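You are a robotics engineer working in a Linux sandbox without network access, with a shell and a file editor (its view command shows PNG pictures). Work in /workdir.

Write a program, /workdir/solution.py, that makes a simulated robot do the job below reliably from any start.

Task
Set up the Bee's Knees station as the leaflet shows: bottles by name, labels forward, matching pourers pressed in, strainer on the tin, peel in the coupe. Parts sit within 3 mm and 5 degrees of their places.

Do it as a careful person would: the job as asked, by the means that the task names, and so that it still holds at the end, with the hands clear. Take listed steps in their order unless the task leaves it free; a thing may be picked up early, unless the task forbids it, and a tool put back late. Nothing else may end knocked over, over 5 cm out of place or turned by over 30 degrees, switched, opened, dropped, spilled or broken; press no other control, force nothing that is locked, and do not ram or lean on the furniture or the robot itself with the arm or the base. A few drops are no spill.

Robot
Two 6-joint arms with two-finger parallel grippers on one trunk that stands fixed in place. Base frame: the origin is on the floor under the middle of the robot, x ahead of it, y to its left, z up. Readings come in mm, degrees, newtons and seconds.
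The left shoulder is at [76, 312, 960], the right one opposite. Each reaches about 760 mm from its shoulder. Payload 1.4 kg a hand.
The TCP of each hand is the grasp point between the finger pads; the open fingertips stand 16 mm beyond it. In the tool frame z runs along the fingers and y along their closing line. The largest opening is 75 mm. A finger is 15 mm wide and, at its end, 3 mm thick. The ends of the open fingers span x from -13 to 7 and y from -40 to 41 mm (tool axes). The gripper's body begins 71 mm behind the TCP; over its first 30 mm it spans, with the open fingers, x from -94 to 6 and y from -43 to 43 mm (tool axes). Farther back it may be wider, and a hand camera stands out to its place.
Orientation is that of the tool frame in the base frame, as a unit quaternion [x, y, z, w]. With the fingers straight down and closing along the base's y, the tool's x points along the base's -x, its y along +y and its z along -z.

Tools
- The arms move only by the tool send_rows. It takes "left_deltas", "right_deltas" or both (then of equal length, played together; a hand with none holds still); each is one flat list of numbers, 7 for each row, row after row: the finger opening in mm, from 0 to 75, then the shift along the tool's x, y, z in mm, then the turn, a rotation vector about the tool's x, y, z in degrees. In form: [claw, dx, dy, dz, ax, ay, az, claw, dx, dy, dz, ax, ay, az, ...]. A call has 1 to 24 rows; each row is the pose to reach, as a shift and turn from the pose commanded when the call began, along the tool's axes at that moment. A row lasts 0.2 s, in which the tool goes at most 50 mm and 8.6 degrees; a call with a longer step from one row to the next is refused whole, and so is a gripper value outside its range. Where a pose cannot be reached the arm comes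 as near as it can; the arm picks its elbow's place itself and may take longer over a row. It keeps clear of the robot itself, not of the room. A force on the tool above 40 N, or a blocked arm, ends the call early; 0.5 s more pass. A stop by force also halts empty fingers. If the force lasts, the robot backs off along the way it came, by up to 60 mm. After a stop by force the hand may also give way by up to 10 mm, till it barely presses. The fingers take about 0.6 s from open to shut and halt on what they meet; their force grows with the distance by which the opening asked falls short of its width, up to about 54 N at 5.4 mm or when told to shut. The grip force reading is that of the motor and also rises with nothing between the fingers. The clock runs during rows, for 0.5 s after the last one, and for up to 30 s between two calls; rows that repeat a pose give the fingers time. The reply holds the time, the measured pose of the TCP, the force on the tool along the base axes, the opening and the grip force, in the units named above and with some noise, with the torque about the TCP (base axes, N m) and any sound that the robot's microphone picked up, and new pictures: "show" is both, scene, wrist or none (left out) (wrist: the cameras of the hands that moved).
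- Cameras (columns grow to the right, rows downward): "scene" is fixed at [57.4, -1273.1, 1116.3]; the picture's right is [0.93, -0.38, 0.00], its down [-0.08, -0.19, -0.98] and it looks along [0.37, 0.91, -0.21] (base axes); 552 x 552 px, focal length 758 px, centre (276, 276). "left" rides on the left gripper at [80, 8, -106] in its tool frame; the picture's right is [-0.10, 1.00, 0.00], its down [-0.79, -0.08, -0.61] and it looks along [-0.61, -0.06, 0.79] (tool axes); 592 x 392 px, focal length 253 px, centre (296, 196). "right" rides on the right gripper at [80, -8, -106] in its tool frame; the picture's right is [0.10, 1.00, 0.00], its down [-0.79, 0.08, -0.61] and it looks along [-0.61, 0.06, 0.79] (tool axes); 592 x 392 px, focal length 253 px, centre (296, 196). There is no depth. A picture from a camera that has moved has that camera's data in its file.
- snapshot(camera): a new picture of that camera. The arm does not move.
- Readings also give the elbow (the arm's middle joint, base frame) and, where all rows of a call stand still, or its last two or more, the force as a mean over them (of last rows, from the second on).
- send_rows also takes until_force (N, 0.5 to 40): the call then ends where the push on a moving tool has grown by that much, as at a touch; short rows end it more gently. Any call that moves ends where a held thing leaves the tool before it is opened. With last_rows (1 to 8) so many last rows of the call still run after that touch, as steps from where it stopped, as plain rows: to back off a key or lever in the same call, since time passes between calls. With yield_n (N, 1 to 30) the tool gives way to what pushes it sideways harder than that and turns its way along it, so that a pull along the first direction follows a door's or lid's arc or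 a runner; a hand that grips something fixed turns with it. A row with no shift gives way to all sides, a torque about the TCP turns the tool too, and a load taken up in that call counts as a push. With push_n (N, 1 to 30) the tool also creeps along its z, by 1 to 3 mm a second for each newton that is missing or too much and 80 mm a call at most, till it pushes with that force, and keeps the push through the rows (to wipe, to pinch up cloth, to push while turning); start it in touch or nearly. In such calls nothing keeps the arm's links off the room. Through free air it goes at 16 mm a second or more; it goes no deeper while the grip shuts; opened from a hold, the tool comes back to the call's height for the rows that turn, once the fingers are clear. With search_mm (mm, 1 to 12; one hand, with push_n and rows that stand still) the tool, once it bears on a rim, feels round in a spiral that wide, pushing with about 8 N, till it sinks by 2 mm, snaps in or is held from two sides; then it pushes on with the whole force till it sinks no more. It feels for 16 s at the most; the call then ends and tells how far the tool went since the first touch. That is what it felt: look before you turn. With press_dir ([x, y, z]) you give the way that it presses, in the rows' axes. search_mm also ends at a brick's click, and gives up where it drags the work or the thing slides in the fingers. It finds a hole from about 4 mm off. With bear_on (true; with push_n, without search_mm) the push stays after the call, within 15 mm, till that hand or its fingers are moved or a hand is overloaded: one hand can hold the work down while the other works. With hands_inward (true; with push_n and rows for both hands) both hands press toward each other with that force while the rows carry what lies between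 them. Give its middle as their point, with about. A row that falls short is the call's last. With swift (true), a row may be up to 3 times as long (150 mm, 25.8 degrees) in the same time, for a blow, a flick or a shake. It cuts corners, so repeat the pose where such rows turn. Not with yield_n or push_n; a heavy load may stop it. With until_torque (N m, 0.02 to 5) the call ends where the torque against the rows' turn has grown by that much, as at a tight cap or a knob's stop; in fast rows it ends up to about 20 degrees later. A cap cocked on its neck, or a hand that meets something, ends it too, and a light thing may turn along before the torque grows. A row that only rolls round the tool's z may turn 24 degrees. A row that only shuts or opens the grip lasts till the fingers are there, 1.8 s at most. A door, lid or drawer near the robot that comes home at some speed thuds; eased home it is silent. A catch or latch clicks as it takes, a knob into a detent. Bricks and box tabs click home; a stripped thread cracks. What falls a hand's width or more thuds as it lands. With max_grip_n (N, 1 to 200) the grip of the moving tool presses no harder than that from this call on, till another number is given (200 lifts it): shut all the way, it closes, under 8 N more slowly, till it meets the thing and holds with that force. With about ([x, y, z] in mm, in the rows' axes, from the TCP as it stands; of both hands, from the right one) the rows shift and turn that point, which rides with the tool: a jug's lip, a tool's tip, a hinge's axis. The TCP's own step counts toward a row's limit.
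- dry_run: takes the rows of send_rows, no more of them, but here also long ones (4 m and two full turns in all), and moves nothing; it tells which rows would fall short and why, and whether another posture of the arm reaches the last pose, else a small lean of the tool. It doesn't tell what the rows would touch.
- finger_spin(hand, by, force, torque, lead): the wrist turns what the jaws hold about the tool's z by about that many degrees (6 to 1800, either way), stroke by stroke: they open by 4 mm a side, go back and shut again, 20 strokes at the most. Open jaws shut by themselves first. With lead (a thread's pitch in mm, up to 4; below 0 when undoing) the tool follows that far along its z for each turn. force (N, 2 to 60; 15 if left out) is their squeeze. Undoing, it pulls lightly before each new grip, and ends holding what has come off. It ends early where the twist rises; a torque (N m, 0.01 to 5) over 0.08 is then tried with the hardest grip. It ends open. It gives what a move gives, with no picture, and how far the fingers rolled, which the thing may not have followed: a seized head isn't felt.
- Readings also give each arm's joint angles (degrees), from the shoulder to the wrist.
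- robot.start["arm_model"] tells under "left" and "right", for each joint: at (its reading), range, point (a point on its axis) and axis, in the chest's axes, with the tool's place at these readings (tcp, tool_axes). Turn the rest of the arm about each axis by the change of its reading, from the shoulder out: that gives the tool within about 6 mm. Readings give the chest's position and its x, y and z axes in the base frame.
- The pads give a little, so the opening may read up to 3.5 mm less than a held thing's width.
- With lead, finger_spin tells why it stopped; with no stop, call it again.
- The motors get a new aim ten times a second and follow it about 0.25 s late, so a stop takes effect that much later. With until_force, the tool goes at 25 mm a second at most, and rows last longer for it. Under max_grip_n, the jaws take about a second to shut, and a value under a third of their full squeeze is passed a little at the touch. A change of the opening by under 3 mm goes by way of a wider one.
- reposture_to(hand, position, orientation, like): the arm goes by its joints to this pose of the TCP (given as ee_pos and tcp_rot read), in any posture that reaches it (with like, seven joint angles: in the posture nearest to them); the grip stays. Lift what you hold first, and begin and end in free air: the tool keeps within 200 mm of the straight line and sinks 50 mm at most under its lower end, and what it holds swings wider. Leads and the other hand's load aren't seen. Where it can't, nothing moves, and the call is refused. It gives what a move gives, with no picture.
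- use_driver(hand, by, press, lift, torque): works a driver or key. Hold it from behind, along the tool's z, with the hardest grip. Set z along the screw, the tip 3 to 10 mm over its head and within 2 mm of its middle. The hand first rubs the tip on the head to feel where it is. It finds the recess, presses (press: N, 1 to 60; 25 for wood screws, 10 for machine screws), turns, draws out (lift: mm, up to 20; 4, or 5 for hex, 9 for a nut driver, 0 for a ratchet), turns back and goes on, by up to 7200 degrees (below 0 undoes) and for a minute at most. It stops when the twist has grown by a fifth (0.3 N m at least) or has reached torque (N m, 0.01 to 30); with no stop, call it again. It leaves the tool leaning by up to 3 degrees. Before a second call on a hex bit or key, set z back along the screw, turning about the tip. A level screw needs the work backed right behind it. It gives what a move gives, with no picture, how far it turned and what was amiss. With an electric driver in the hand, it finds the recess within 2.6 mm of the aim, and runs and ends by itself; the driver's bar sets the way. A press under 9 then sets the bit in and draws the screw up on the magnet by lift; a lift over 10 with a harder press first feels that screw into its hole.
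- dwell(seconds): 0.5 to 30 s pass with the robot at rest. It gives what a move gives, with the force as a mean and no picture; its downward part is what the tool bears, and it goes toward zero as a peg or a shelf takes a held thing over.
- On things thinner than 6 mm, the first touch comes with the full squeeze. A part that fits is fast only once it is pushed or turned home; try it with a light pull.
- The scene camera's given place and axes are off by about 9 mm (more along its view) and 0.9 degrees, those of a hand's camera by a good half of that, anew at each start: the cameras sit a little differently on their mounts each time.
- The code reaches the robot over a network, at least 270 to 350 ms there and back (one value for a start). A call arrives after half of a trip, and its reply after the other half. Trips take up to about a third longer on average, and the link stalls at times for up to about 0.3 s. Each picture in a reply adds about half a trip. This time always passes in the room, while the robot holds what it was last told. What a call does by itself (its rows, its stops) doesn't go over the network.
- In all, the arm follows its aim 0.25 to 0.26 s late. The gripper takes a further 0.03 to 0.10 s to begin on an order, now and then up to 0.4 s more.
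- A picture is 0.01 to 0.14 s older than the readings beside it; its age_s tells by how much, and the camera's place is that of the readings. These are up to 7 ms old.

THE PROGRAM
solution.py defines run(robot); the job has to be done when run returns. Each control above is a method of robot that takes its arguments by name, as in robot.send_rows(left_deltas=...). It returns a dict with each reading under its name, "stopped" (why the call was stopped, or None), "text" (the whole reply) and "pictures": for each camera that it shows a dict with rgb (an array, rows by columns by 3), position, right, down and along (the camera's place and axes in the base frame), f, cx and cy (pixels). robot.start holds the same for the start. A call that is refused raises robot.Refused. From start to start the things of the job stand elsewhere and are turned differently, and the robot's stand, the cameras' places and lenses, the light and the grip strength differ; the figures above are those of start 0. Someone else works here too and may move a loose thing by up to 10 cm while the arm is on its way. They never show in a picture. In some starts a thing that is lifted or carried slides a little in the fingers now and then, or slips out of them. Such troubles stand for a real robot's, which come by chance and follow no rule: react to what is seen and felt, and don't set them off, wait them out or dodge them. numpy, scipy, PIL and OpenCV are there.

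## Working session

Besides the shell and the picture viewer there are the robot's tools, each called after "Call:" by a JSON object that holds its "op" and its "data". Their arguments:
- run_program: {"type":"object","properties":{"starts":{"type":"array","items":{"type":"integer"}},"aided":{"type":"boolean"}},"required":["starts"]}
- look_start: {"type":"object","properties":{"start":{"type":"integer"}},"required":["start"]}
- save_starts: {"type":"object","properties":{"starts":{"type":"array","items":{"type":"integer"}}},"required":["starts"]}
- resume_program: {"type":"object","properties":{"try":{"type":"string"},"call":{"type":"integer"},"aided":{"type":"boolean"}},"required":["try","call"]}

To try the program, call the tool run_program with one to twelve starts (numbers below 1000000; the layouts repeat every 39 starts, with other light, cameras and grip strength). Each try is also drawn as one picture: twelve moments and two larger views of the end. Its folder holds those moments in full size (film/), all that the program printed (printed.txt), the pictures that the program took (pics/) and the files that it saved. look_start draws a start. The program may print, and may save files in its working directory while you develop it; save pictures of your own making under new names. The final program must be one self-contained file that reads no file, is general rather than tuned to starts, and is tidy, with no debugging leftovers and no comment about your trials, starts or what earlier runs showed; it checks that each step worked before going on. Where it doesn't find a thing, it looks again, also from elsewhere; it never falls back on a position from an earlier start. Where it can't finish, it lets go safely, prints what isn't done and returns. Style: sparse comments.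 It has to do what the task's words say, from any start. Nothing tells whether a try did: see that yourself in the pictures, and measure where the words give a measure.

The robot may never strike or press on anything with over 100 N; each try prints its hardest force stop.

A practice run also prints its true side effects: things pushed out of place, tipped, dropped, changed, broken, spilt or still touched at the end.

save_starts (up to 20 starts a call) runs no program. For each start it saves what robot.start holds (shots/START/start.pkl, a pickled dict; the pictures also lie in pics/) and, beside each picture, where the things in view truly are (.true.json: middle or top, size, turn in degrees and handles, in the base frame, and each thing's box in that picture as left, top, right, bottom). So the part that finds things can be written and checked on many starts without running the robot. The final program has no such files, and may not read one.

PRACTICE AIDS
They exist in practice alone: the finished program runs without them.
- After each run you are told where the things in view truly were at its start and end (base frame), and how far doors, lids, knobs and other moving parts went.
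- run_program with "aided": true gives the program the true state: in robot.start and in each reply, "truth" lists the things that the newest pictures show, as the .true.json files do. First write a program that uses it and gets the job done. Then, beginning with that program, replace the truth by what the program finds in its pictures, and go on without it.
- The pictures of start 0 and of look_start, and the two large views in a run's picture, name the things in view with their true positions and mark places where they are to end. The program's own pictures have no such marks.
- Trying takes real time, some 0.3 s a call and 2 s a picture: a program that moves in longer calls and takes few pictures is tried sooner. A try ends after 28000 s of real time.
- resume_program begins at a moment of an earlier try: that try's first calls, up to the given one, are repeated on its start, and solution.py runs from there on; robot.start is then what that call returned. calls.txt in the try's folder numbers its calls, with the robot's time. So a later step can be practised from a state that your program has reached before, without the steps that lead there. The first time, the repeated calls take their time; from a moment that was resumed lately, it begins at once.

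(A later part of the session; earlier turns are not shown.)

```bash
cd /workdir; cat src/find.py
```

```text
from watch import *
# ---------------------------------------------------------------- finding things

CELL = 2.5


def outline_votes(views, corner, size, z):
    """Edges that the views see in a level plane, as complex numbers of twice their normal's angle."""
    votes, count = 0.0, 2.0
    for view in views:
        image, seen = (view.from_above(a, corner - CELL / 4, CELL / 2, 2 * size, z) for a in (view.image, view.open))
        gx, gy = (cv2.Sobel(image, -1, k, 1 - k, scale=1 / 8) for k in (0, 1))
        xx, yy, xy = (cv2.transform(a * b, np.ones((1, 3))) for a, b in ((gx, gx), (gy, gy), (gx, gy)))
        votes += cv2.resize(np.dstack([xx - yy, 2 * xy]) * (seen / (xx + yy + 50))[..., None], size[::-1])
        count += seen[::2, ::2]
    return cv2.GaussianBlur(votes, (0, 0), 0.6) @ (1, 1j) / np.sqrt(count)


def peaks(score, count):
    tops = np.argwhere((score == ndimage.maximum_filter(score, 9)) & (score > 0))
    return [tuple(top) for top in tops[np.argsort(-score[tuple(tops.T)])[:count]]]


def outline_guesses(shape, views, corner, size, level):
    P, _, out = shape.outline
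    votes = np.fft.fft2(outline_votes(views, corner, size, level + P[0, 2]))
    yaws = np.arange(0, shape.period, 6) if np.ptp(norm(P)) > 1 else [0]
    scores = []
    for yaw in yaws:
        stamp, cells = np.zeros(votes.shape, complex), np.int32(np.round(P @ rot("z", yaw).T / CELL))
        np.add.at(stamp, (cells[:, 0], cells[:, 1]), np.exp(2j * (bearing(out) + yaw) * RAD))
        scores.append(np.fft.ifft2(votes * np.fft.fft2(stamp).conj()).real)
    best = np.argmax(scores, 0)
    return [pose([*corner + CELL * np.array(at), level], rot("z", yaws[best[at]])) for at in peaks(np.max(scores, 0), 40)]


def colour_guesses(shape, views, corner, size, level):
    (wanted, full, blur), zs, score = shape.colour, level + np.arange(12, 45, 5), 0.0
    for view in views:
        hue, saturation, value = cv2.split(cv2.cvtColor(view.image / 255, cv2.COLOR_RGB2HSV))
        like = np.exp(-((hue - wanted) * full ** 2 / 4.5) ** 4) * (saturation > 0.62 * full) * (value > 0.12)
        blob = (cv2.GaussianBlur(like, (0, 0), blur) - cv2.blur(like, (int(16 * blur),) * 2) - 0.12) * view.open
        score += np.dstack([view.from_above(blob, corner, CELL, size, z) for z in zs])
    return [pose(np.r_[corner + (CELL * i, CELL * j), zs[k]] - shape.spot) for i, j, k in peaks(score - 0.2, 40)]


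def tint(view, T, patch, ground, things):
    """The colour of a patch against that of another, as log ratios of red to green and of green to blue."""
    logs = []
    for points in (apply(T, patch), apply(T, ground)):
        seen = view.shows(points, things)
        if seen.mean() < 0.6:
            return None
        logs.append(np.log(np.median(view.colours(points[seen]), 0) + 5))
    return np.diff(logs[1] - logs[0])


def tumbled(n):
    """Turns that tip a thing evenly every way, as far as onto its side."""
    k, spin = grid(np.arange(n), np.arange(0, 360, 90))
    return rot("z", k * 137.5) @ rot("y", np.arccos(0.97 - 1.2 * k / n) / RAD) @ rot("z", spin)


class Finder(Watch):
    """Finds the things with the hand cameras and keeps track of them."""
    SURE, DOUBT = 0.31, 0.18

    def best_views(self, thing, T, views, count=4):
        skin, others = apply(T, thing.shape.skin()[::2]), self.known(thing)
        worth = np.array([v.shows(skin, others).mean() ** 2 / norm(v.pose[:3, 3] - skin.mean(0)) for v in views])
        return [views[i] for i in np.argsort(-worth)[:count] if worth[i] > 0.2 * worth.max()]

    def vacant(self, thing, T):
        core = apply(T, [thing.shape.middle, (0, 0, 6)] if thing.shape.outline else [thing.shape.spot])
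        return self.over_table(core).all() and self.gaps(core, 0.0, self.known(thing), TABLE).min() > 2

    def trials(self, thing, guess, views):
        """Fits from a guess, for the ways in which the thing may be turned there."""
        shape, others = thing.shape, self.known(thing)
        if shape.outline:
            turn = 0 if shape.round else 12 if isinstance(shape, Bottle) else 4
            for yaw in (0, 30, 60) if isinstance(shape, Bottle) else (0,):
                yield Fit(shape, guess @ pose(R=rot("z", yaw)), spread(3, 3, 0.7, 0.3, 0.3, turn), views, others)
            return
        spot, shifts = pose(shape.spot), RNG.normal(size=(150, 6)) * (2, 2, 3, 0, 0, 0)
        ways = [(rot("z", np.arange(0, shape.period, 30)), (1.5, 1.5, 15), 2)]
        ways += [(tumbled(70), (12, 12, 12), 6)] if isinstance(shape, Pourer) else []
        for turns, sigmas, count in ways:
            poses = guess @ spot @ pose(R=turns) @ inv(spot)
            traces = ([Trace(view, shape, T, np.zeros((6, 6)), (), 14) for view in views[:3]] for T in poses)
            scores = [np.max(sum(t.agreement(shifts, 1.5) for t in group if len(t.weight))) for group in traces]
            for T in poses[np.argsort(scores)[::-1][:count]]:
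                L = lever(T[:3, 3] - apply(T, shape.spot))
                cov = L @ spread(2.5, 2.5, 4, *sigmas) @ L.T
                fit = Fit(shape, Fit(shape, T, cov, views, others).pose, cov, views, others)
                yield fit
                if fit.quality > 0.42 and fit.completeness() > 0.2:
                    return

    def close_views(self, arm, thing, T):
        """Views of a thing at T from different sides, first from those that show best how it is turned."""
        points, views = apply(T, thing.shape.skin()[::2]), []

        def dislike(toward, q):
            used = unit(np.array([view.pose[:3, 3] for view in views] + [-1e4 * UP]) - points.mean(0))
            flat = np.maximum((1 - toward[:, 2]) / (1 - thing.shape.steep), 1)
            return 1.5 * flat - distance.cdist(toward, used).min(1).clip(0, 0.9) - 1.5 * toward @ T[:3, :3] @ front

        for front in (thing.shape.fronts + [(0, 0, 0)] * 3)[:4]:
            views.append(self.register(arm, self.look_at(arm, points, 170, dislike, [thing])))
        return views

    def nearest_arm(self, point):
        arm = self.arms[int(point[1] < 0)]
        self.make_way(arm)
        return arm

    def search(self, thing, views, centre, reach, level=TABLE, count=1):
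        """Fits of a thing that stands at a level within reach of a centre. Doubtful ones get a closer look."""
        area = centre[:2] - reach, np.int32(np.multiply(reach, 2 / CELL))
        guesses = (outline_guesses if thing.shape.outline else colour_guesses)(thing.shape, views, *area, level)
        fits, dish = [], self.things["dish"].pose
        if isinstance(thing.shape, Peel) and dish is not None:
            guesses.sort(key=lambda T: norm((T - dish)[:3, 3]) > 30)
        for rank, guess in enumerate([T for T in guesses if self.vacant(thing, T)][:count + 4]):
            if len(fits) == count or any(norm(offset(guess, f.pose)[:3]) < 45 for f in fits):
                continue
            for again in (False, True):
                fit = max(self.trials(thing, guess, self.best_views(thing, guess, views)), key=lambda f: f.evidence)
                note("  search", thing.name, fit.pose[:3, 3], yaw_of(fit.pose), lean_of(fit.pose), "q", fit.quality, fit.completeness(), fit.evidence, fit.seen, len(fit.traces))
                if fit.quality > self.SURE and fit.completeness() > self.DOUBT and len(fit.traces) > 2 and fit.seen > 100:
                    fits.append(fit)
                    break
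                if again or rank >= count and fit.quality + fit.completeness() < 2.2 * self.DOUBT:
                    break
                views += self.close_views(self.nearest_arm(guess[:3, 3]), thing, fit.pose)
        return fits

    def find_leaflet(self, views):
        leaflet = self.things["leaflet"]
        guesses = self.board.pose @ pose(np.column_stack(grid(np.arange(-120, 121, 60), 230, 0)))
        fits = [Fit(leaflet.shape, T, spread(15, 25, 0.5, 0.2, 0.2, 4), views, [self.board]) for T in guesses]
        fit = max(fits, key=lambda f: f.evidence)
        note("  leaflet", [(round(f.evidence), round(f.quality, 2)) for f in fits])
        if fit.quality < 0.4:
            raise Trouble("the leaflet is not to be seen")
        leaflet.pose = fit.pose

    def read_label(self, thing, views):
        """Weighs which face of a bottle bears its label, and turns the bottle's frame to suit."""
        shape, others = thing.shape, self.known(thing)
        band, paper = (np.column_stack(grid(np.arange(-14, 15, 4), -shape.FACE, z)) for z in ((59, 62, 66, 70), (34, 40, 46, 52)))
        for k, view in itertools.product(range(4), views):
            T = thing.pose @ TURNS[9 * k]
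            if unit(apply(inv(T), view.pose[:3, 3]) - band.mean(0))[1] < -0.25:
                seen = tint(view, T, band, paper, others)
                if seen is not None:
                    shape.faces[k] += np.clip((norm(seen) - norm(seen - shape.ink)) / norm(shape.ink) * 2 + 0.4, -1, 2)
        k = shape.faces.argmax()
        thing.pose, shape.faces = thing.pose @ TURNS[9 * k], np.roll(shape.faces, -k).clip(-3, 4)

    def seek_label(self, arm, thing, views):
        """Adds views of more faces of a bottle till the label is seen or only one face is left for it."""
        self.read_label(thing, views)
        for _ in range(4):
            faces = thing.shape.faces
            normals = -(thing.pose @ TURNS[::9])[faces > -1.5, :3, 1]
            note("  faces", faces)
            if faces[0] > 2 or len(normals) < 2:
                return
            shot = self.look_at(arm, apply(thing.pose, ring(26, 52)[0]), 200,
                                lambda toward, q: -6 * (toward @ normals.T).clip(0.2, 0.6).sum(1), [thing])
            views.append(self.register(arm, shot))
            self.read_label(thing, views[-1:])

    def name_bottles(self, bottles, fits, views):
        liquid, table = np.vstack([ring(8, z, 8)[0] for z in (10, 25, 40)]), ring(55, 0)[0]
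        misfit = np.zeros((len(fits), len(bottles)))
        for row, fit in zip(misfit, fits):
            tints = [t for t in (tint(trace.view, fit.pose, liquid, table, self.known()) for trace in fit.traces) if t is not None]
            row += [norm(np.mean(tints, 0) - b.shape.liquid) if tints else 0.1 for b in bottles]
        note("  bottles", misfit.round(2).tolist())
        for i, j in zip(*linear_sum_assignment(misfit)):
            bottles[j].pose = fits[i].pose
        for bottle in bottles:
            if bottle.pose is not None:
                self.read_label(bottle, views)

    def find(self, things, views, *where):
        bottles = [t for t in things if isinstance(t.shape, Bottle)]
        for thing in things:
            if thing not in bottles:
                thing.pose = next((fit.pose for fit in self.search(thing, views, *where)), None)
        if bottles:
            for bottle in bottles:
                bottle.shape.faces[:] = 0
            self.name_bottles(bottles, self.search(bottles[0], views, *where, count=len(bottles)), views)

    def missing(self):
        return [thing for thing in self.things.values() if thing.pose is None]

    def survey(self):
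        """Looks over the table on both sides of the board till nothing is missing."""
        views, frame = [], self.things["leaflet"].pose
        for _ in range(3):
            for arm in self.arms[::-1]:
                cells = grid(-np.arange(150, 460, 60) * SIDE[arm.hand], np.arange(-360, 61, 60), (10, 150))
                cells = apply(frame, np.column_stack(cells))
                views = views[-20:] + self.scan(arm, cells[self.gaps(cells, 0.0, self.known(), 0.0) > 15], 7)
            self.find(self.missing(), views, apply(frame, (0, -170, 0)), (320, 600))
            if not self.missing():
                self.floor = TABLE
                return
        raise Trouble(f"the {self.missing()[0].name} is not to be found")

    def refind(self, thing, levels):
        """Looks for a thing round the place where it was, then all over the table."""
        before, centre = thing.pose, thing.middle()
        self.keep_off(thing)
        cells = np.column_stack(grid(*np.arange(-105, 106, 42) + centre[:2, None], TABLE + thing.shape.half[2] * np.array([0.5, 2])))
        views = self.scan(self.nearest_arm(centre), cells[self.gaps(cells, 0.0, self.known(), 0.0) > 0], 6)
        try:
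            thing.pose = None
            for level in levels:
                if thing.pose is None:
                    self.find([thing], views, centre, (190, 190), level)
            if thing.pose is None:
                self.survey()
        finally:
            if thing.pose is None:
                thing.pose = before
        note("  refound", thing.name, offset(before, thing.pose))
```

```bash
cd /workdir; cat src/station.py; cat src/dev.py
```

```text
from handle import *
# ---------------------------------------------------------------- the job


class Station(Handler):
    BOTTLES = ("gin bottle", "lemon bottle", "honey bottle")
    POURERS = ("green pourer", "yellow pourer", "orange pourer")
    ORDER = BOTTLES + POURERS + ("tin", "strainer", "jigger", "coupe", "peel")

    def __init__(self, robot):
        shapes = {
            "board": Board(), "leaflet": Leaflet(), "holder": Holder(), "tin": Tin(), "jigger": Jigger(),
            "strainer": Strainer(), "dish": Dish(), "coupe": Coupe(),
            "gin bottle": Bottle((-0.35, 0.14), (-0.03, -0.05)), "lemon bottle": Bottle((0.11, 0.9), (-0.05, 0.2)),
            "honey bottle": Bottle((0.41, 0.25), (0.13, 0.07)),
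            "green pourer": Pourer(158, 0.4), "yellow pourer": Pourer(50, 0.7), "orange pourer": Pourer(16, 0.6), "peel": Peel()}
        super().__init__(robot, [Thing(name, shape) for name, shape in shapes.items()])
        seats = {"strainer": ("tin", (0, 0, 110), 180), "peel": ("coupe", (0, 0, 71), 0)}
        for x, bottle, pourer, tool in zip(Board.COLUMNS, self.BOTTLES, self.POURERS, ("tin", "jigger", "coupe")):
            seats[bottle] = "board", (x, Board.BACK, Board.FLOOR), 0
            seats[pourer] = bottle, (0, 0, Bottle.HEIGHT - Pourer.PLUG), 0
            seats[tool] = "board", (x, Board.FRONT, Board.FLOOR), 0
        self.seats = {self.things[name]: (self.things[seats[name][0]], *seats[name][1:]) for name in self.ORDER}
        self.done = []

    def todo(self):
        return [thing for thing in self.seats if thing not in self.done]

    def goals(self, thing):
        base, at, yaw = self.seats[thing]
        yaw += yaw_of(self.board.pose + base.pose * (not base.shape.round))
        return pose(base.pose[:3, 3] + self.board.pose[:3, :3] @ at, rot("z", yaw)) @ TURNS[::1 if thing.shape.round else 18 if isinstance(thing.shape, Peel) else 36]

    def stops(self, thing):
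        """A pourer or the strainer can also wait in its own seat, turned any way."""
        base = self.seats[thing][0]
        ready = isinstance(thing.shape, (Pourer, Strainer)) and base in self.done
        return super().stops(thing, [(self.goals(thing)[0], base, 0.0)] * ready)

    def in_place(self, thing, share=1.0):
        """Tells whether a thing is within that share of its tolerance."""
        middle = pose(thing.shape.middle)
        miss = offset(thing.pose @ middle, self.goals(thing) @ middle)
        miss = miss[np.abs(miss[:, 5]).argmin()] / (1, 1, 1, *[thing.shape.wobble.max()] * 2, np.inf if thing.shape.round else 1)
        note(" in place?", thing.name, miss)
        if isinstance(thing.shape, Pourer) and not thing.fast:
            return False
        return norm(miss[:2]) < share * thing.shape.slack and abs(miss[2]) < 3.5 and norm(miss[3:]) < share * 5

    def transfer(self, move):
        thing, arm, grasp, place, _ = move
        note("MOVE", thing.name, arm.hand, grasp.pose[:3, 3], lean_of(grasp.pose), "to", place[:3, 3], yaw_of(place))
        thing.shunned.append((arm, grasp))
        loose = isinstance(thing.shape, Pourer) and norm(offset(thing.pose, self.goals(thing)[0])) < 8
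        self.grip(arm, thing, grasp)
        if loose:
            self.press(arm, self.goals(thing)[0])
        else:
            self.lift(arm)
            self.put(arm, self.base_under(thing, place), place)
        thing.shunned.pop()

    def base_under(self, thing, place):
        if norm((place - self.goals(thing)[0])[:3, 3]) < 10:
            return self.seats[thing][0]
        return self.things["holder"] if isinstance(thing.shape, Pourer) and lean_of(place) < 4 and place[2, 3] > TABLE + 3 else None

    def free_hands(self):
        """Sets down what a hand still holds and draws the hands back, after a step went wrong."""
        for arm in self.arms:
            if arm.held:
                thing, arm.grasp = arm.held, arm.grasp._replace(pose=inv(arm.hold))
                if arm.near:
                    arm.near = None
                    arm.step(raised(arm.tool(), thing.shape.hover))
                groups = [(arm.source[None], 0.0), *self.stops(thing)]
                places = np.vstack([group for group, _ in groups])
                costs = np.concatenate([[cost] * len(group) for group, cost in groups])
                costs += self.ease(arm, thing, grasp_table((places @ arm.grasp.pose, *arm.grasp[1:])))
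                place = places[(costs + norm((places - thing.pose)[:, :3, 3]) / 300).argmin()]
                note("SET DOWN", thing.name, place[:3, 3])
                self.put(arm, self.base_under(thing, place), place)
            elif arm.near:
                self.let_go(arm)

    def locate(self, thing):
        """Measures a thing, and looks for it if it is not where it was."""
        if thing is self.board:
            thing.doubt = -0.5
            return self.find_board(self.nearest_arm(thing.middle()))
        try:
            self.inspect(thing)
        except Trouble as trouble:
            note("REFIND", trouble)
            levels = [TABLE, TABLE + Board.TOP] + ([self.goals(thing)[0, 2, 3]] if thing in self.seats else [])
            self.refind(thing, levels)
            self.inspect(thing)

    def settle_doubts(self):
        for thing in self.things.values():
            if thing.doubt > 1 or thing in self.hazards:
                note("DOUBT", thing.name, thing.doubt)
                self.locate(thing)
                if thing in self.done and not self.in_place(thing):
                    self.done.remove(thing)

    def make_room(self, thing):
        """Moves away a neighbour that keeps the hands from a thing."""
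        for other in sorted(self.todo(), key=lambda t: norm(t.middle() - thing.middle()))[1:5]:
            T, other.pose = other.pose, raised(other.pose, -TABLE)
            helps = self.next_move(thing, self.goals(thing)).cost < np.inf
            other.pose = T
            far = [group for group, cost in self.stops(other) if norm((group[0] - thing.pose)[:3, 3]) > 160] if helps else []
            if far:
                self.locate(other)
                move = self.next_move(other, np.vstack(far))
                if move.cost < np.inf:
                    self.transfer(move)
                    return self.locate(other)
        raise Trouble(f"no grasp takes the {thing.name} to its place")

    def bring(self, thing):
        """Moves a thing till it is seen in its place."""
        trouble = Trouble(f"the {thing.name} does not stay in its place")
        for attempt in range(13):
            try:
                self.free_hands()
                self.locate(thing)
                if self.in_place(thing, 0.5 + 0.04 * attempt) or thing.fast or any(self.seats[t][0] is thing for t in self.done):
                    return self.done.append(thing)
                if attempt == 12:
                    break
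                self.settle_doubts()
                move = self.next_move(thing, self.goals(thing))
                if move.cost < np.inf:
                    self.transfer(move)
                else:
                    self.make_room(thing)
            except (Trouble, ValueError) as error:
                note("TROUBLE", error)
                trouble = error
        raise trouble

    def next_thing(self):
        """The leaflet leaves the order free only among the bottles and among the pourers."""
        todo = self.todo()
        alike = [thing for thing in todo if type(thing.shape) is type(todo[0].shape)]
        return next((t for t in alike if len(alike) > 1 and self.next_move(t, self.goals(t)).cost < np.inf), todo[0])

    def review(self):
        """Looks over the finished station and takes back what is no longer in its place."""
        cells = np.vstack([apply(thing.pose, thing.shape.skin()[::8]) for thing in self.done])
        views = [view for arm in self.arms for view in self.scan(arm, cells, 3)]
        for thing in self.done:
            before = thing.pose
            try:
                self.refit(thing, self.best_views(thing, before, views), 1.5, 1, 3, least=0.0)
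            except Trouble:
                thing.doubt = 2.0
            if not self.in_place(thing):
                thing.doubt = 2.0
            thing.pose = before
        self.settle_doubts()

    def work(self):
        self.find_leaflet(self.calibrate())
        self.survey()
        self.carry_on()

    def carry_on(self):
        for _ in range(2):
            if self.todo():
                while self.todo():
                    self.bring(self.next_thing())
                self.review()

    def withdraw(self):
        for arm in self.arms * 3:
            with contextlib.suppress(Trouble, ValueError):
                self.free_hands()
                self.park(arm)


def run(robot):
    station = Station(robot)
    try:
        station.work()
    except (Trouble, ValueError) as trouble:
        note("STOPPED", repr(trouble))
        print(f"Stopped: {trouble}.")
    station.withdraw()
    amiss = [thing.name for thing in station.seats if thing not in station.done or not station.in_place(thing)]
    print(f"Not in place: {', '.join(amiss)}." if amiss else "The station is set up.")
# development helpers: logging of views, truth and notes
import pickle,time,os,sys,traceback
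import devnote
class Spy:
    def __init__(s,robot):
        s.r=robot;s.start=robot.start;s.Refused=robot.Refused;s.n=0;s.truth={};s.calls=[];s.see(robot.start)
    def see(s,r):
        for t in r.get('truth') or []: s.truth[t['name']]=dict(t,n=s.n)
        for h in ('left','right'): devnote.FORCE[h]=r.get(h+'_wrist_force')
        for p in (r.get('pictures') or {}).values(): p['n']=s.n;p['truth']=dict(s.truth)
    def __getattr__(s,k):
        def f(**kw):
            r=getattr(s.r,k)(**kw);s.n+=1;s.see(r)
            s.calls.append((s.n,k,kw,{a:b for a,b in r.items() if a not in('pictures','text')}))
            odd={a:b for a,b in r.items() if a not in s.start and 'mean force' not in a and 'joints allow' not in a and a not in('text','truth','stopped','taken','stops so far')}
            if odd or r.get('stopped'): note('  REPLY',s.n,r.get('stopped'),odd)
            return r
        return f
VIEWS=[];JOINTS=[]
def _patch():
    old=Watch.register
    def register(self,arm,shot):
        picture=shot.picture;devnote.OUT[0].write('%d'%picture['n'])
        v=old(self,arm,shot);cv2.imwrite('view%d.png'%picture['n'],v.rgb[:,:,::-1]);v.n=picture['n'];v.hand=arm.hand
        VIEWS[:]=[d for d in VIEWS if d['n']!=v.n]
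        VIEWS.append(dict(n=v.n,f=v.f,centre=v.centre,hand=arm.hand,pose=v.pose,cov=v.cov,spheres=v.spheres,open=np.packbits(v.open),shot=tuple(shot[:6]),truth=picture['truth'],on_board=v.on_board,
            est={t.name:t.pose for t in self.known()},held=[a.held and a.held.name for a in self.arms],tools=[a.tool() for a in self.arms],widths=[a.width for a in self.arms]))
        return v
    Watch.register=register
    old_read=Arm.read
    def read(self,reply):
        old_read(self,reply);JOINTS.append([self.robot.n,self.hand,self.q,self.command,self.load])
    Arm.read=read
    old_send=Arm.send
    def send(self,*a,**k):
        try: return old_send(self,*a,**k)
        finally: JOINTS[-1][3]=self.command
    Arm.send=send
    old_bring=Station.bring
    def bring(self,thing,*a):
        note('CHECKPOINT',checkpoint(self),thing.name)
        if STOP and thing.name==STOP: raise SystemError('stop')
        return old_bring(self,thing,*a)
    Station.bring=bring
    old_init=Scene.__init__
    def init(self,*a): old_init(self,*a);LIVE.append(self)
    Scene.__init__=init
LIVE=[]
def checkpoint(st):
    spy=st.arms[0].robot
    class P(pickle.Pickler):
        def persistent_id(s,o): return 'robot' if o is spy else o.__name__ if isinstance(o,type) and globals().get(o.__name__) is o else None
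    P(open('state%d.pkl'%spy.n,'wb')).dump((st,spy.truth));return spy.n
RESUME=STOP=None;Grasp.__new__.__defaults__=(0.,)
def resume(spy):
    run,n=RESUME
    class U(pickle.Unpickler):
        def persistent_load(s,k): return spy if k=='robot' else globals()[k]
    st,spy.truth=U(open(f'/workdir/runs/{run}/state{n}.pkl','rb')).load();spy.n=n;LIVE.append(st)
    for t in st.things.values(): t.shape.skin_points=None
    for a in st.arms:
        for k,v in dict(trail=np.zeros((0,6)),sounds='',near=None,grasp=None,source=None).items(): a.__dict__.setdefault(k,v)
    for t in st.things.values():
        for k,v in Thing('',None).__dict__.items(): t.__dict__.setdefault(k,v)
        if isinstance(t.shape,Board): t.shape=Board()
    if 'done' not in st.__dict__:
        todo=st.__dict__.pop('todo');st.hazards={};st.done=[st.things[n] for n in st.ORDER if n not in todo]
        st.seats={st.things[n]:(st.things[st.seats[n][0]],*st.seats[n][1:]) for n in st.ORDER}
        for t in st.done: t.fast='pourer' in t.name
    after_resume(st)
def after_resume(st): st.carry_on();st.withdraw()
_patch()
def run(robot):
    devnote.OUT[0]=open('notes.txt','w');spy=Spy(robot);t0=time.time()
    try: resume(spy) if RESUME else main(spy)
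    except Exception:
        note('CRASH',[(f.name,f.lineno) for f in traceback.extract_tb(sys.exc_info()[2])],repr(sys.exc_info()[1]));LIVE and note('END',checkpoint(LIVE[0]));print(traceback.format_exc()[-90:])
    else: LIVE and note('END',checkpoint(LIVE[0]))
    pickle.dump((VIEWS,spy.calls),open('log.pkl','wb'))
    pickle.dump(JOINTS,open('joints.pkl','wb'))
    print('real',round(time.time()-t0),'cpu',round(time.process_time()),'calls',spy.n,'pics',len(VIEWS))
```

```bash
cd /workdir; cat src/handle.py
```

```text
from find import *
# ---------------------------------------------------------------- handling things


def about(T, point, *sigmas):
    """The covariance of a pose that is loose by sigmas, along its own axes, about one of its points."""
    L = lever(T[:3, 3] - apply(T, point)) @ np.kron(np.eye(2), T[:3, :3])
    return L @ spread(*sigmas) @ L.T


def sliding(arm):
    """The covariance of a held thing that may have slid between the pads."""
    tool = arm.tool()
    L = lever(arm.held.pose[:3, 3] - tool[:3, 3]) @ np.kron(np.eye(2), tool[:3, :3])
    return L @ spread(5, 0, 5, 0, 7, 0) @ L.T


class Handler(Finder):
    """Takes things up and sets them down by what the cameras see."""
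    SIDEWAYS = np.array([1, 1, 0, 1, 1, 1])

    def refit(self, thing, views, shift, lean, turn, point=None, least=0.22):
        """Fits a thing near its supposed pose, or farther off where that suits the views clearly better."""
        shape, others = thing.shape, self.known(thing)
        point, turn = shape.middle if point is None else point, np.array([turn, 3.0]) * (not shape.round)
        cov = about(thing.pose, point, shift, shift, shift, *lean * shape.wobble, turn[0])
        slid = next((sliding(arm) for arm in self.arms if arm.held is thing), spread(2 * shift, 2 * shift, 0, 0, 0, 0))
        wide = 3 * cov + slid + about(thing.pose, point, 0, 0, 0, 0, 0, turn[1])
        fit, far = (best_fit(shape, thing.pose, c, views, others) for c in (cov, wide))
        note("  refit", thing.name, fit.seen, fit.quality, fit.completeness(), offset(thing.pose, fit.pose), "far", far.evidence / (fit.evidence + 1e-6))
        if far.evidence > 1.08 * fit.evidence + 4:
            fit = far
            note("  FAR", fit.quality, fit.completeness(), offset(thing.pose, fit.pose))
        if fit.quality < least:
            raise Trouble(f"the {thing.name} is not where it was")
        thing.pose = fit.pose

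    def find_spout(self, thing, views):
        shape, others = thing.shape, self.known(thing)
        fits = [Fit(shape, T, about(T, shape.spot, 1, 1, 1, 3, 3, 12), views, others) for T in thing.pose @ TURNS[::3]]
        note("  spout", [(round(f.evidence), round(yaw_of(inv(thing.pose) @ f.pose))) for f in fits])
        thing.pose = max(fits, key=lambda f: f.evidence).pose

    def inspect(self, thing):
        """Measures a thing from close by."""
        arm = self.nearest_arm(thing.middle())
        views = self.close_views(arm, thing, thing.pose)
        thing.doubt = 2.0
        self.refit(thing, views, 3, 2, 10, least=0.25)
        if isinstance(thing.shape, Pourer):
            self.find_spout(thing, views)
        if isinstance(thing.shape, Bottle):
            self.seek_label(arm, thing, views)
        thing.pose = thing.shape.settle(thing.pose)
        if lean_of(thing.pose) < 1:
            self.refit(thing, views, 1, 0.2, 4)
            thing.pose = thing.shape.settle(thing.pose)
        height = apply(thing.pose, thing.shape.skin())[:, 2].min() - TABLE
        if height < 2:
            thing.pose = raised(thing.pose, -height)
        thing.doubt = -0.5
        self.hazards.pop(thing, None)

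    def sight(self, arm, thing, *slack):
        """Fits a thing as the arm's own camera sees it, free of the arm's errors."""
        view = self.look(arm)
        view.pose, view.cov = arm.tool() @ arm.mount(), np.zeros((6, 6))
        arm.carry()
        self.refit(thing, [view], *slack, arm.grasp.pose[:3, 3], 0.25 * 0.87 ** len(thing.shunned))

    def rehold(self, arm):
        """Takes over where the held thing was seen to sit in the hand."""
        arm.hold = inv(arm.tool()) @ arm.held.pose
        slid = offset(arm.grasp.pose, inv(arm.hold)) / (1, 1, 1, *arm.held.shape.wobble, 1)
        note("  slid", slid)
        if norm(slid) > 12:
            raise Slip(f"the {arm.held.name} slid in the fingers")

    def grip(self, arm, thing, grasp):
        shape, G = thing.shape, grasp.pose
        self.make_way(arm)
        arm.claw, arm.grasp = grasp.opening, grasp
        self.go(arm, [arm.solve(backed(thing.pose @ G, shape.approach))[0]])
        self.sight(arm, thing, 3, 0.3, 0.7)
        if self.hazards:
            raise Trouble("something has been moved")
        arm.near = shape
        arm.step(backed(thing.pose @ G, 42))
        arm.step(backed(thing.pose @ G, 24))
        self.sight(arm, thing, 1.5, 0.2, 0.7)
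        for back in (12, 5):
            arm.step(backed(thing.pose @ G, back))
        arm.glide(thing.pose @ G, 1.3)
        # The arm creeps on for a moment, and would roll the thing if a finger touched it by then.
        arm.set_claw(grasp.width + 5.5)
        arm.set_claw(0.0, max_grip_n=shape.squeeze)
        note(" gripped", arm.width, grasp.width)
        if abs(arm.width - grasp.width) > 5 or arm.width < 0.4 * grasp.width:
            raise Trouble(f"the fingers missed the {thing.name}")
        arm.held, arm.hold, arm.load, arm.source = thing, inv(arm.tool()) @ thing.pose, shape.mass, thing.pose
        arm.hold[1, 3] -= apply(arm.hold, G[:3, 3])[1]
        arm.carry()

    def lift(self, arm):
        thing, T = arm.held, arm.target
        for height in (6, 16, thing.shape.lift):
            if arm.step(raised(T, height))[2] > 16:
                thing.fast = True
                arm.step(T)
                self.let_go(arm)
                raise Trouble(f"the {thing.name} is fast")
        arm.near = None
        self.sight(arm, thing, 1.0, 0.3, 0.7)
        self.rehold(arm)

    def observe(self, arm, base, place):
        """Learns from the other hand's camera where the thing in a hand is over its place."""
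        thing, watcher, views = arm.held, self.other(arm), []
        skin = thing.shape.skin()
        skin = skin[skin[:, 2] < 85][::2]
        points = np.vstack([apply(thing.pose, skin), apply(raised(place, thing.shape.hover - 6), skin * (1, 1, 0))])

        def dislike(toward, q):
            used = unit(np.array([(view.pose[:3, 3] - place[:3, 3]) * (1, 1, 0) for view in views] + [UP]))
            return 2 * np.abs(toward[:, 2] - 0.5) + 2.5 * np.abs(unit(toward * (1, 1, 0)) @ used.T).max(1) ** 2

        for _ in range(3):
            with contextlib.suppress(Trouble):
                views.append(self.register(watcher, self.look_at(watcher, points, 140, dislike, [thing])))
        views.append(self.look(arm))
        if base is not self.board:
            self.refit(base, views, 1.0, 0.2, 0.5, least=0.18)
            for view in views:
                self.pin(view, base)
        self.refit(thing, views, 1.5, 1.0, 0.6, inv(arm.hold)[:3, 3])
        self.rehold(arm)

    def sink(self, arm, place, rim, end):
        """Lowers a held thing to a height over its place, or till it stalls under a light push; gives its height."""
        push, miss = 0.0, np.zeros(6)
        for _ in range(40):
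            before = arm.height_over(place)
            if before < end or push > arm.held.shape.push:
                break
            above = before > rim - 1.5
            pace = 4.0 if not above else 0.0 if rim and rim + 1 < before < rim + 4 and norm(miss[:2]) > 0.8 else 2.0
            miss = arm.move_held(raised(place, before - pace), self.SIDEWAYS * above, push)
            sunk = before - arm.height_over(place)
            push = 1.3 * push + 0.3 if sunk < 0.2 * pace else 0.5 * push if sunk > pace + 1 else push
        note(" down", arm.height_over(place))
        return arm.height_over(place)

    def press(self, arm, place):
        """Turns a pourer that sits loose in its bottle to its heading, pushes it home and tries it with a light pull."""
        thing, arm.sounds = arm.held, ""
        place = nudge(thing.pose, offset(thing.pose, place) * (0, 0, 0, 0, 0, 1))
        for push in (0.0, 0.0, 0.0, 2.0, 4.0, 6.0, 8.0, 11.0):
            if push < 5 or "snap" not in arm.sounds:
                arm.move_held(raised(place, arm.height_over(place)), self.SIDEWAYS, push)
                note(" pressed", push, arm.height_over(place), arm.sounds)
        arm.move_held(place, np.zeros(6), -2.5)
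        note(" pulled", arm.height_over(place))
        thing.fast = "snap" in arm.sounds and arm.height_over(place) < 4.5
        self.let_go(arm)

    def insert(self, arm, base, place):
        """Makes one try at lowering the held thing into its seat; tells whether it is in."""
        thing, shape, seat = arm.held, arm.held.shape, place[:3, 3] - base.pose[:3, 3]
        arm.glide(raised(place, shape.hover) @ inv(arm.hold), 2.0, arm.hold[:3, 3])
        self.observe(arm, base, place)
        place[:3, 3] = base.pose[:3, 3] + seat
        if norm(offset(thing.pose, raised(place, shape.hover))) > 7:
            return False
        arm.glide(raised(place, shape.depth + 6) @ inv(arm.hold), 1.2, arm.hold[:3, 3])
        if not shape.depth:
            arm.glide(raised(place, 1.0) @ inv(arm.hold), 0.8, arm.hold[:3, 3])
            return True
        return self.sink(arm, place, shape.depth, 8.5 if isinstance(base.shape, Bottle) else 0.5) < max(shape.depth - 6, 4)

    def put(self, arm, base, place):
        """Sets the held thing down, on the table or in its seat on a base, and lets go."""
        thing, shape, place = arm.held, arm.held.shape, place.copy()
        self.make_way(arm)
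        self.go(arm, [arm.solve(raised(place, shape.lift) @ inv(arm.hold))[0]])
        arm.near, arm.sounds = shape, ""
        if base is None:
            with contextlib.suppress(Trouble):
                self.sight(arm, thing, 1.0, 0.3, 0.7)
                arm.hold = inv(arm.tool()) @ thing.pose
            arm.glide(raised(place, 8) @ inv(arm.hold), 2.0, arm.hold[:3, 3])
            self.sink(arm, place, 0.0, -3.0)
            return self.let_go(arm)
        for _ in range(6):
            try:
                if self.insert(arm, base, place):
                    break
            except Slip:
                raise
            except Trouble as trouble:
                note(" again:", trouble)
                if "snap" in arm.sounds:
                    break
                arm.step(raised(place, shape.lift) @ inv(arm.hold))
        else:
            raise Trouble(f"the {thing.name} does not go into its place")
        try:
            self.let_go(arm)
        finally:
            thing.fast = "snap" in arm.sounds

    def let_go(self, arm):
        arm.target = arm.tool()
        for share in (0.5, 0.0) if arm.load > 0.1 else (0.0,):
            arm.load, arm.lag = share * arm.load, share * arm.lag
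            with contextlib.suppress(Trouble):
                arm.step(arm.target, np.zeros(6))
        arm.held = None
        arm.set_claw(arm.grasp.opening)
        self.make_way(arm)
        shape, arm.near = arm.near, None
        arm.step(backed(arm.target, shape.approach))
```

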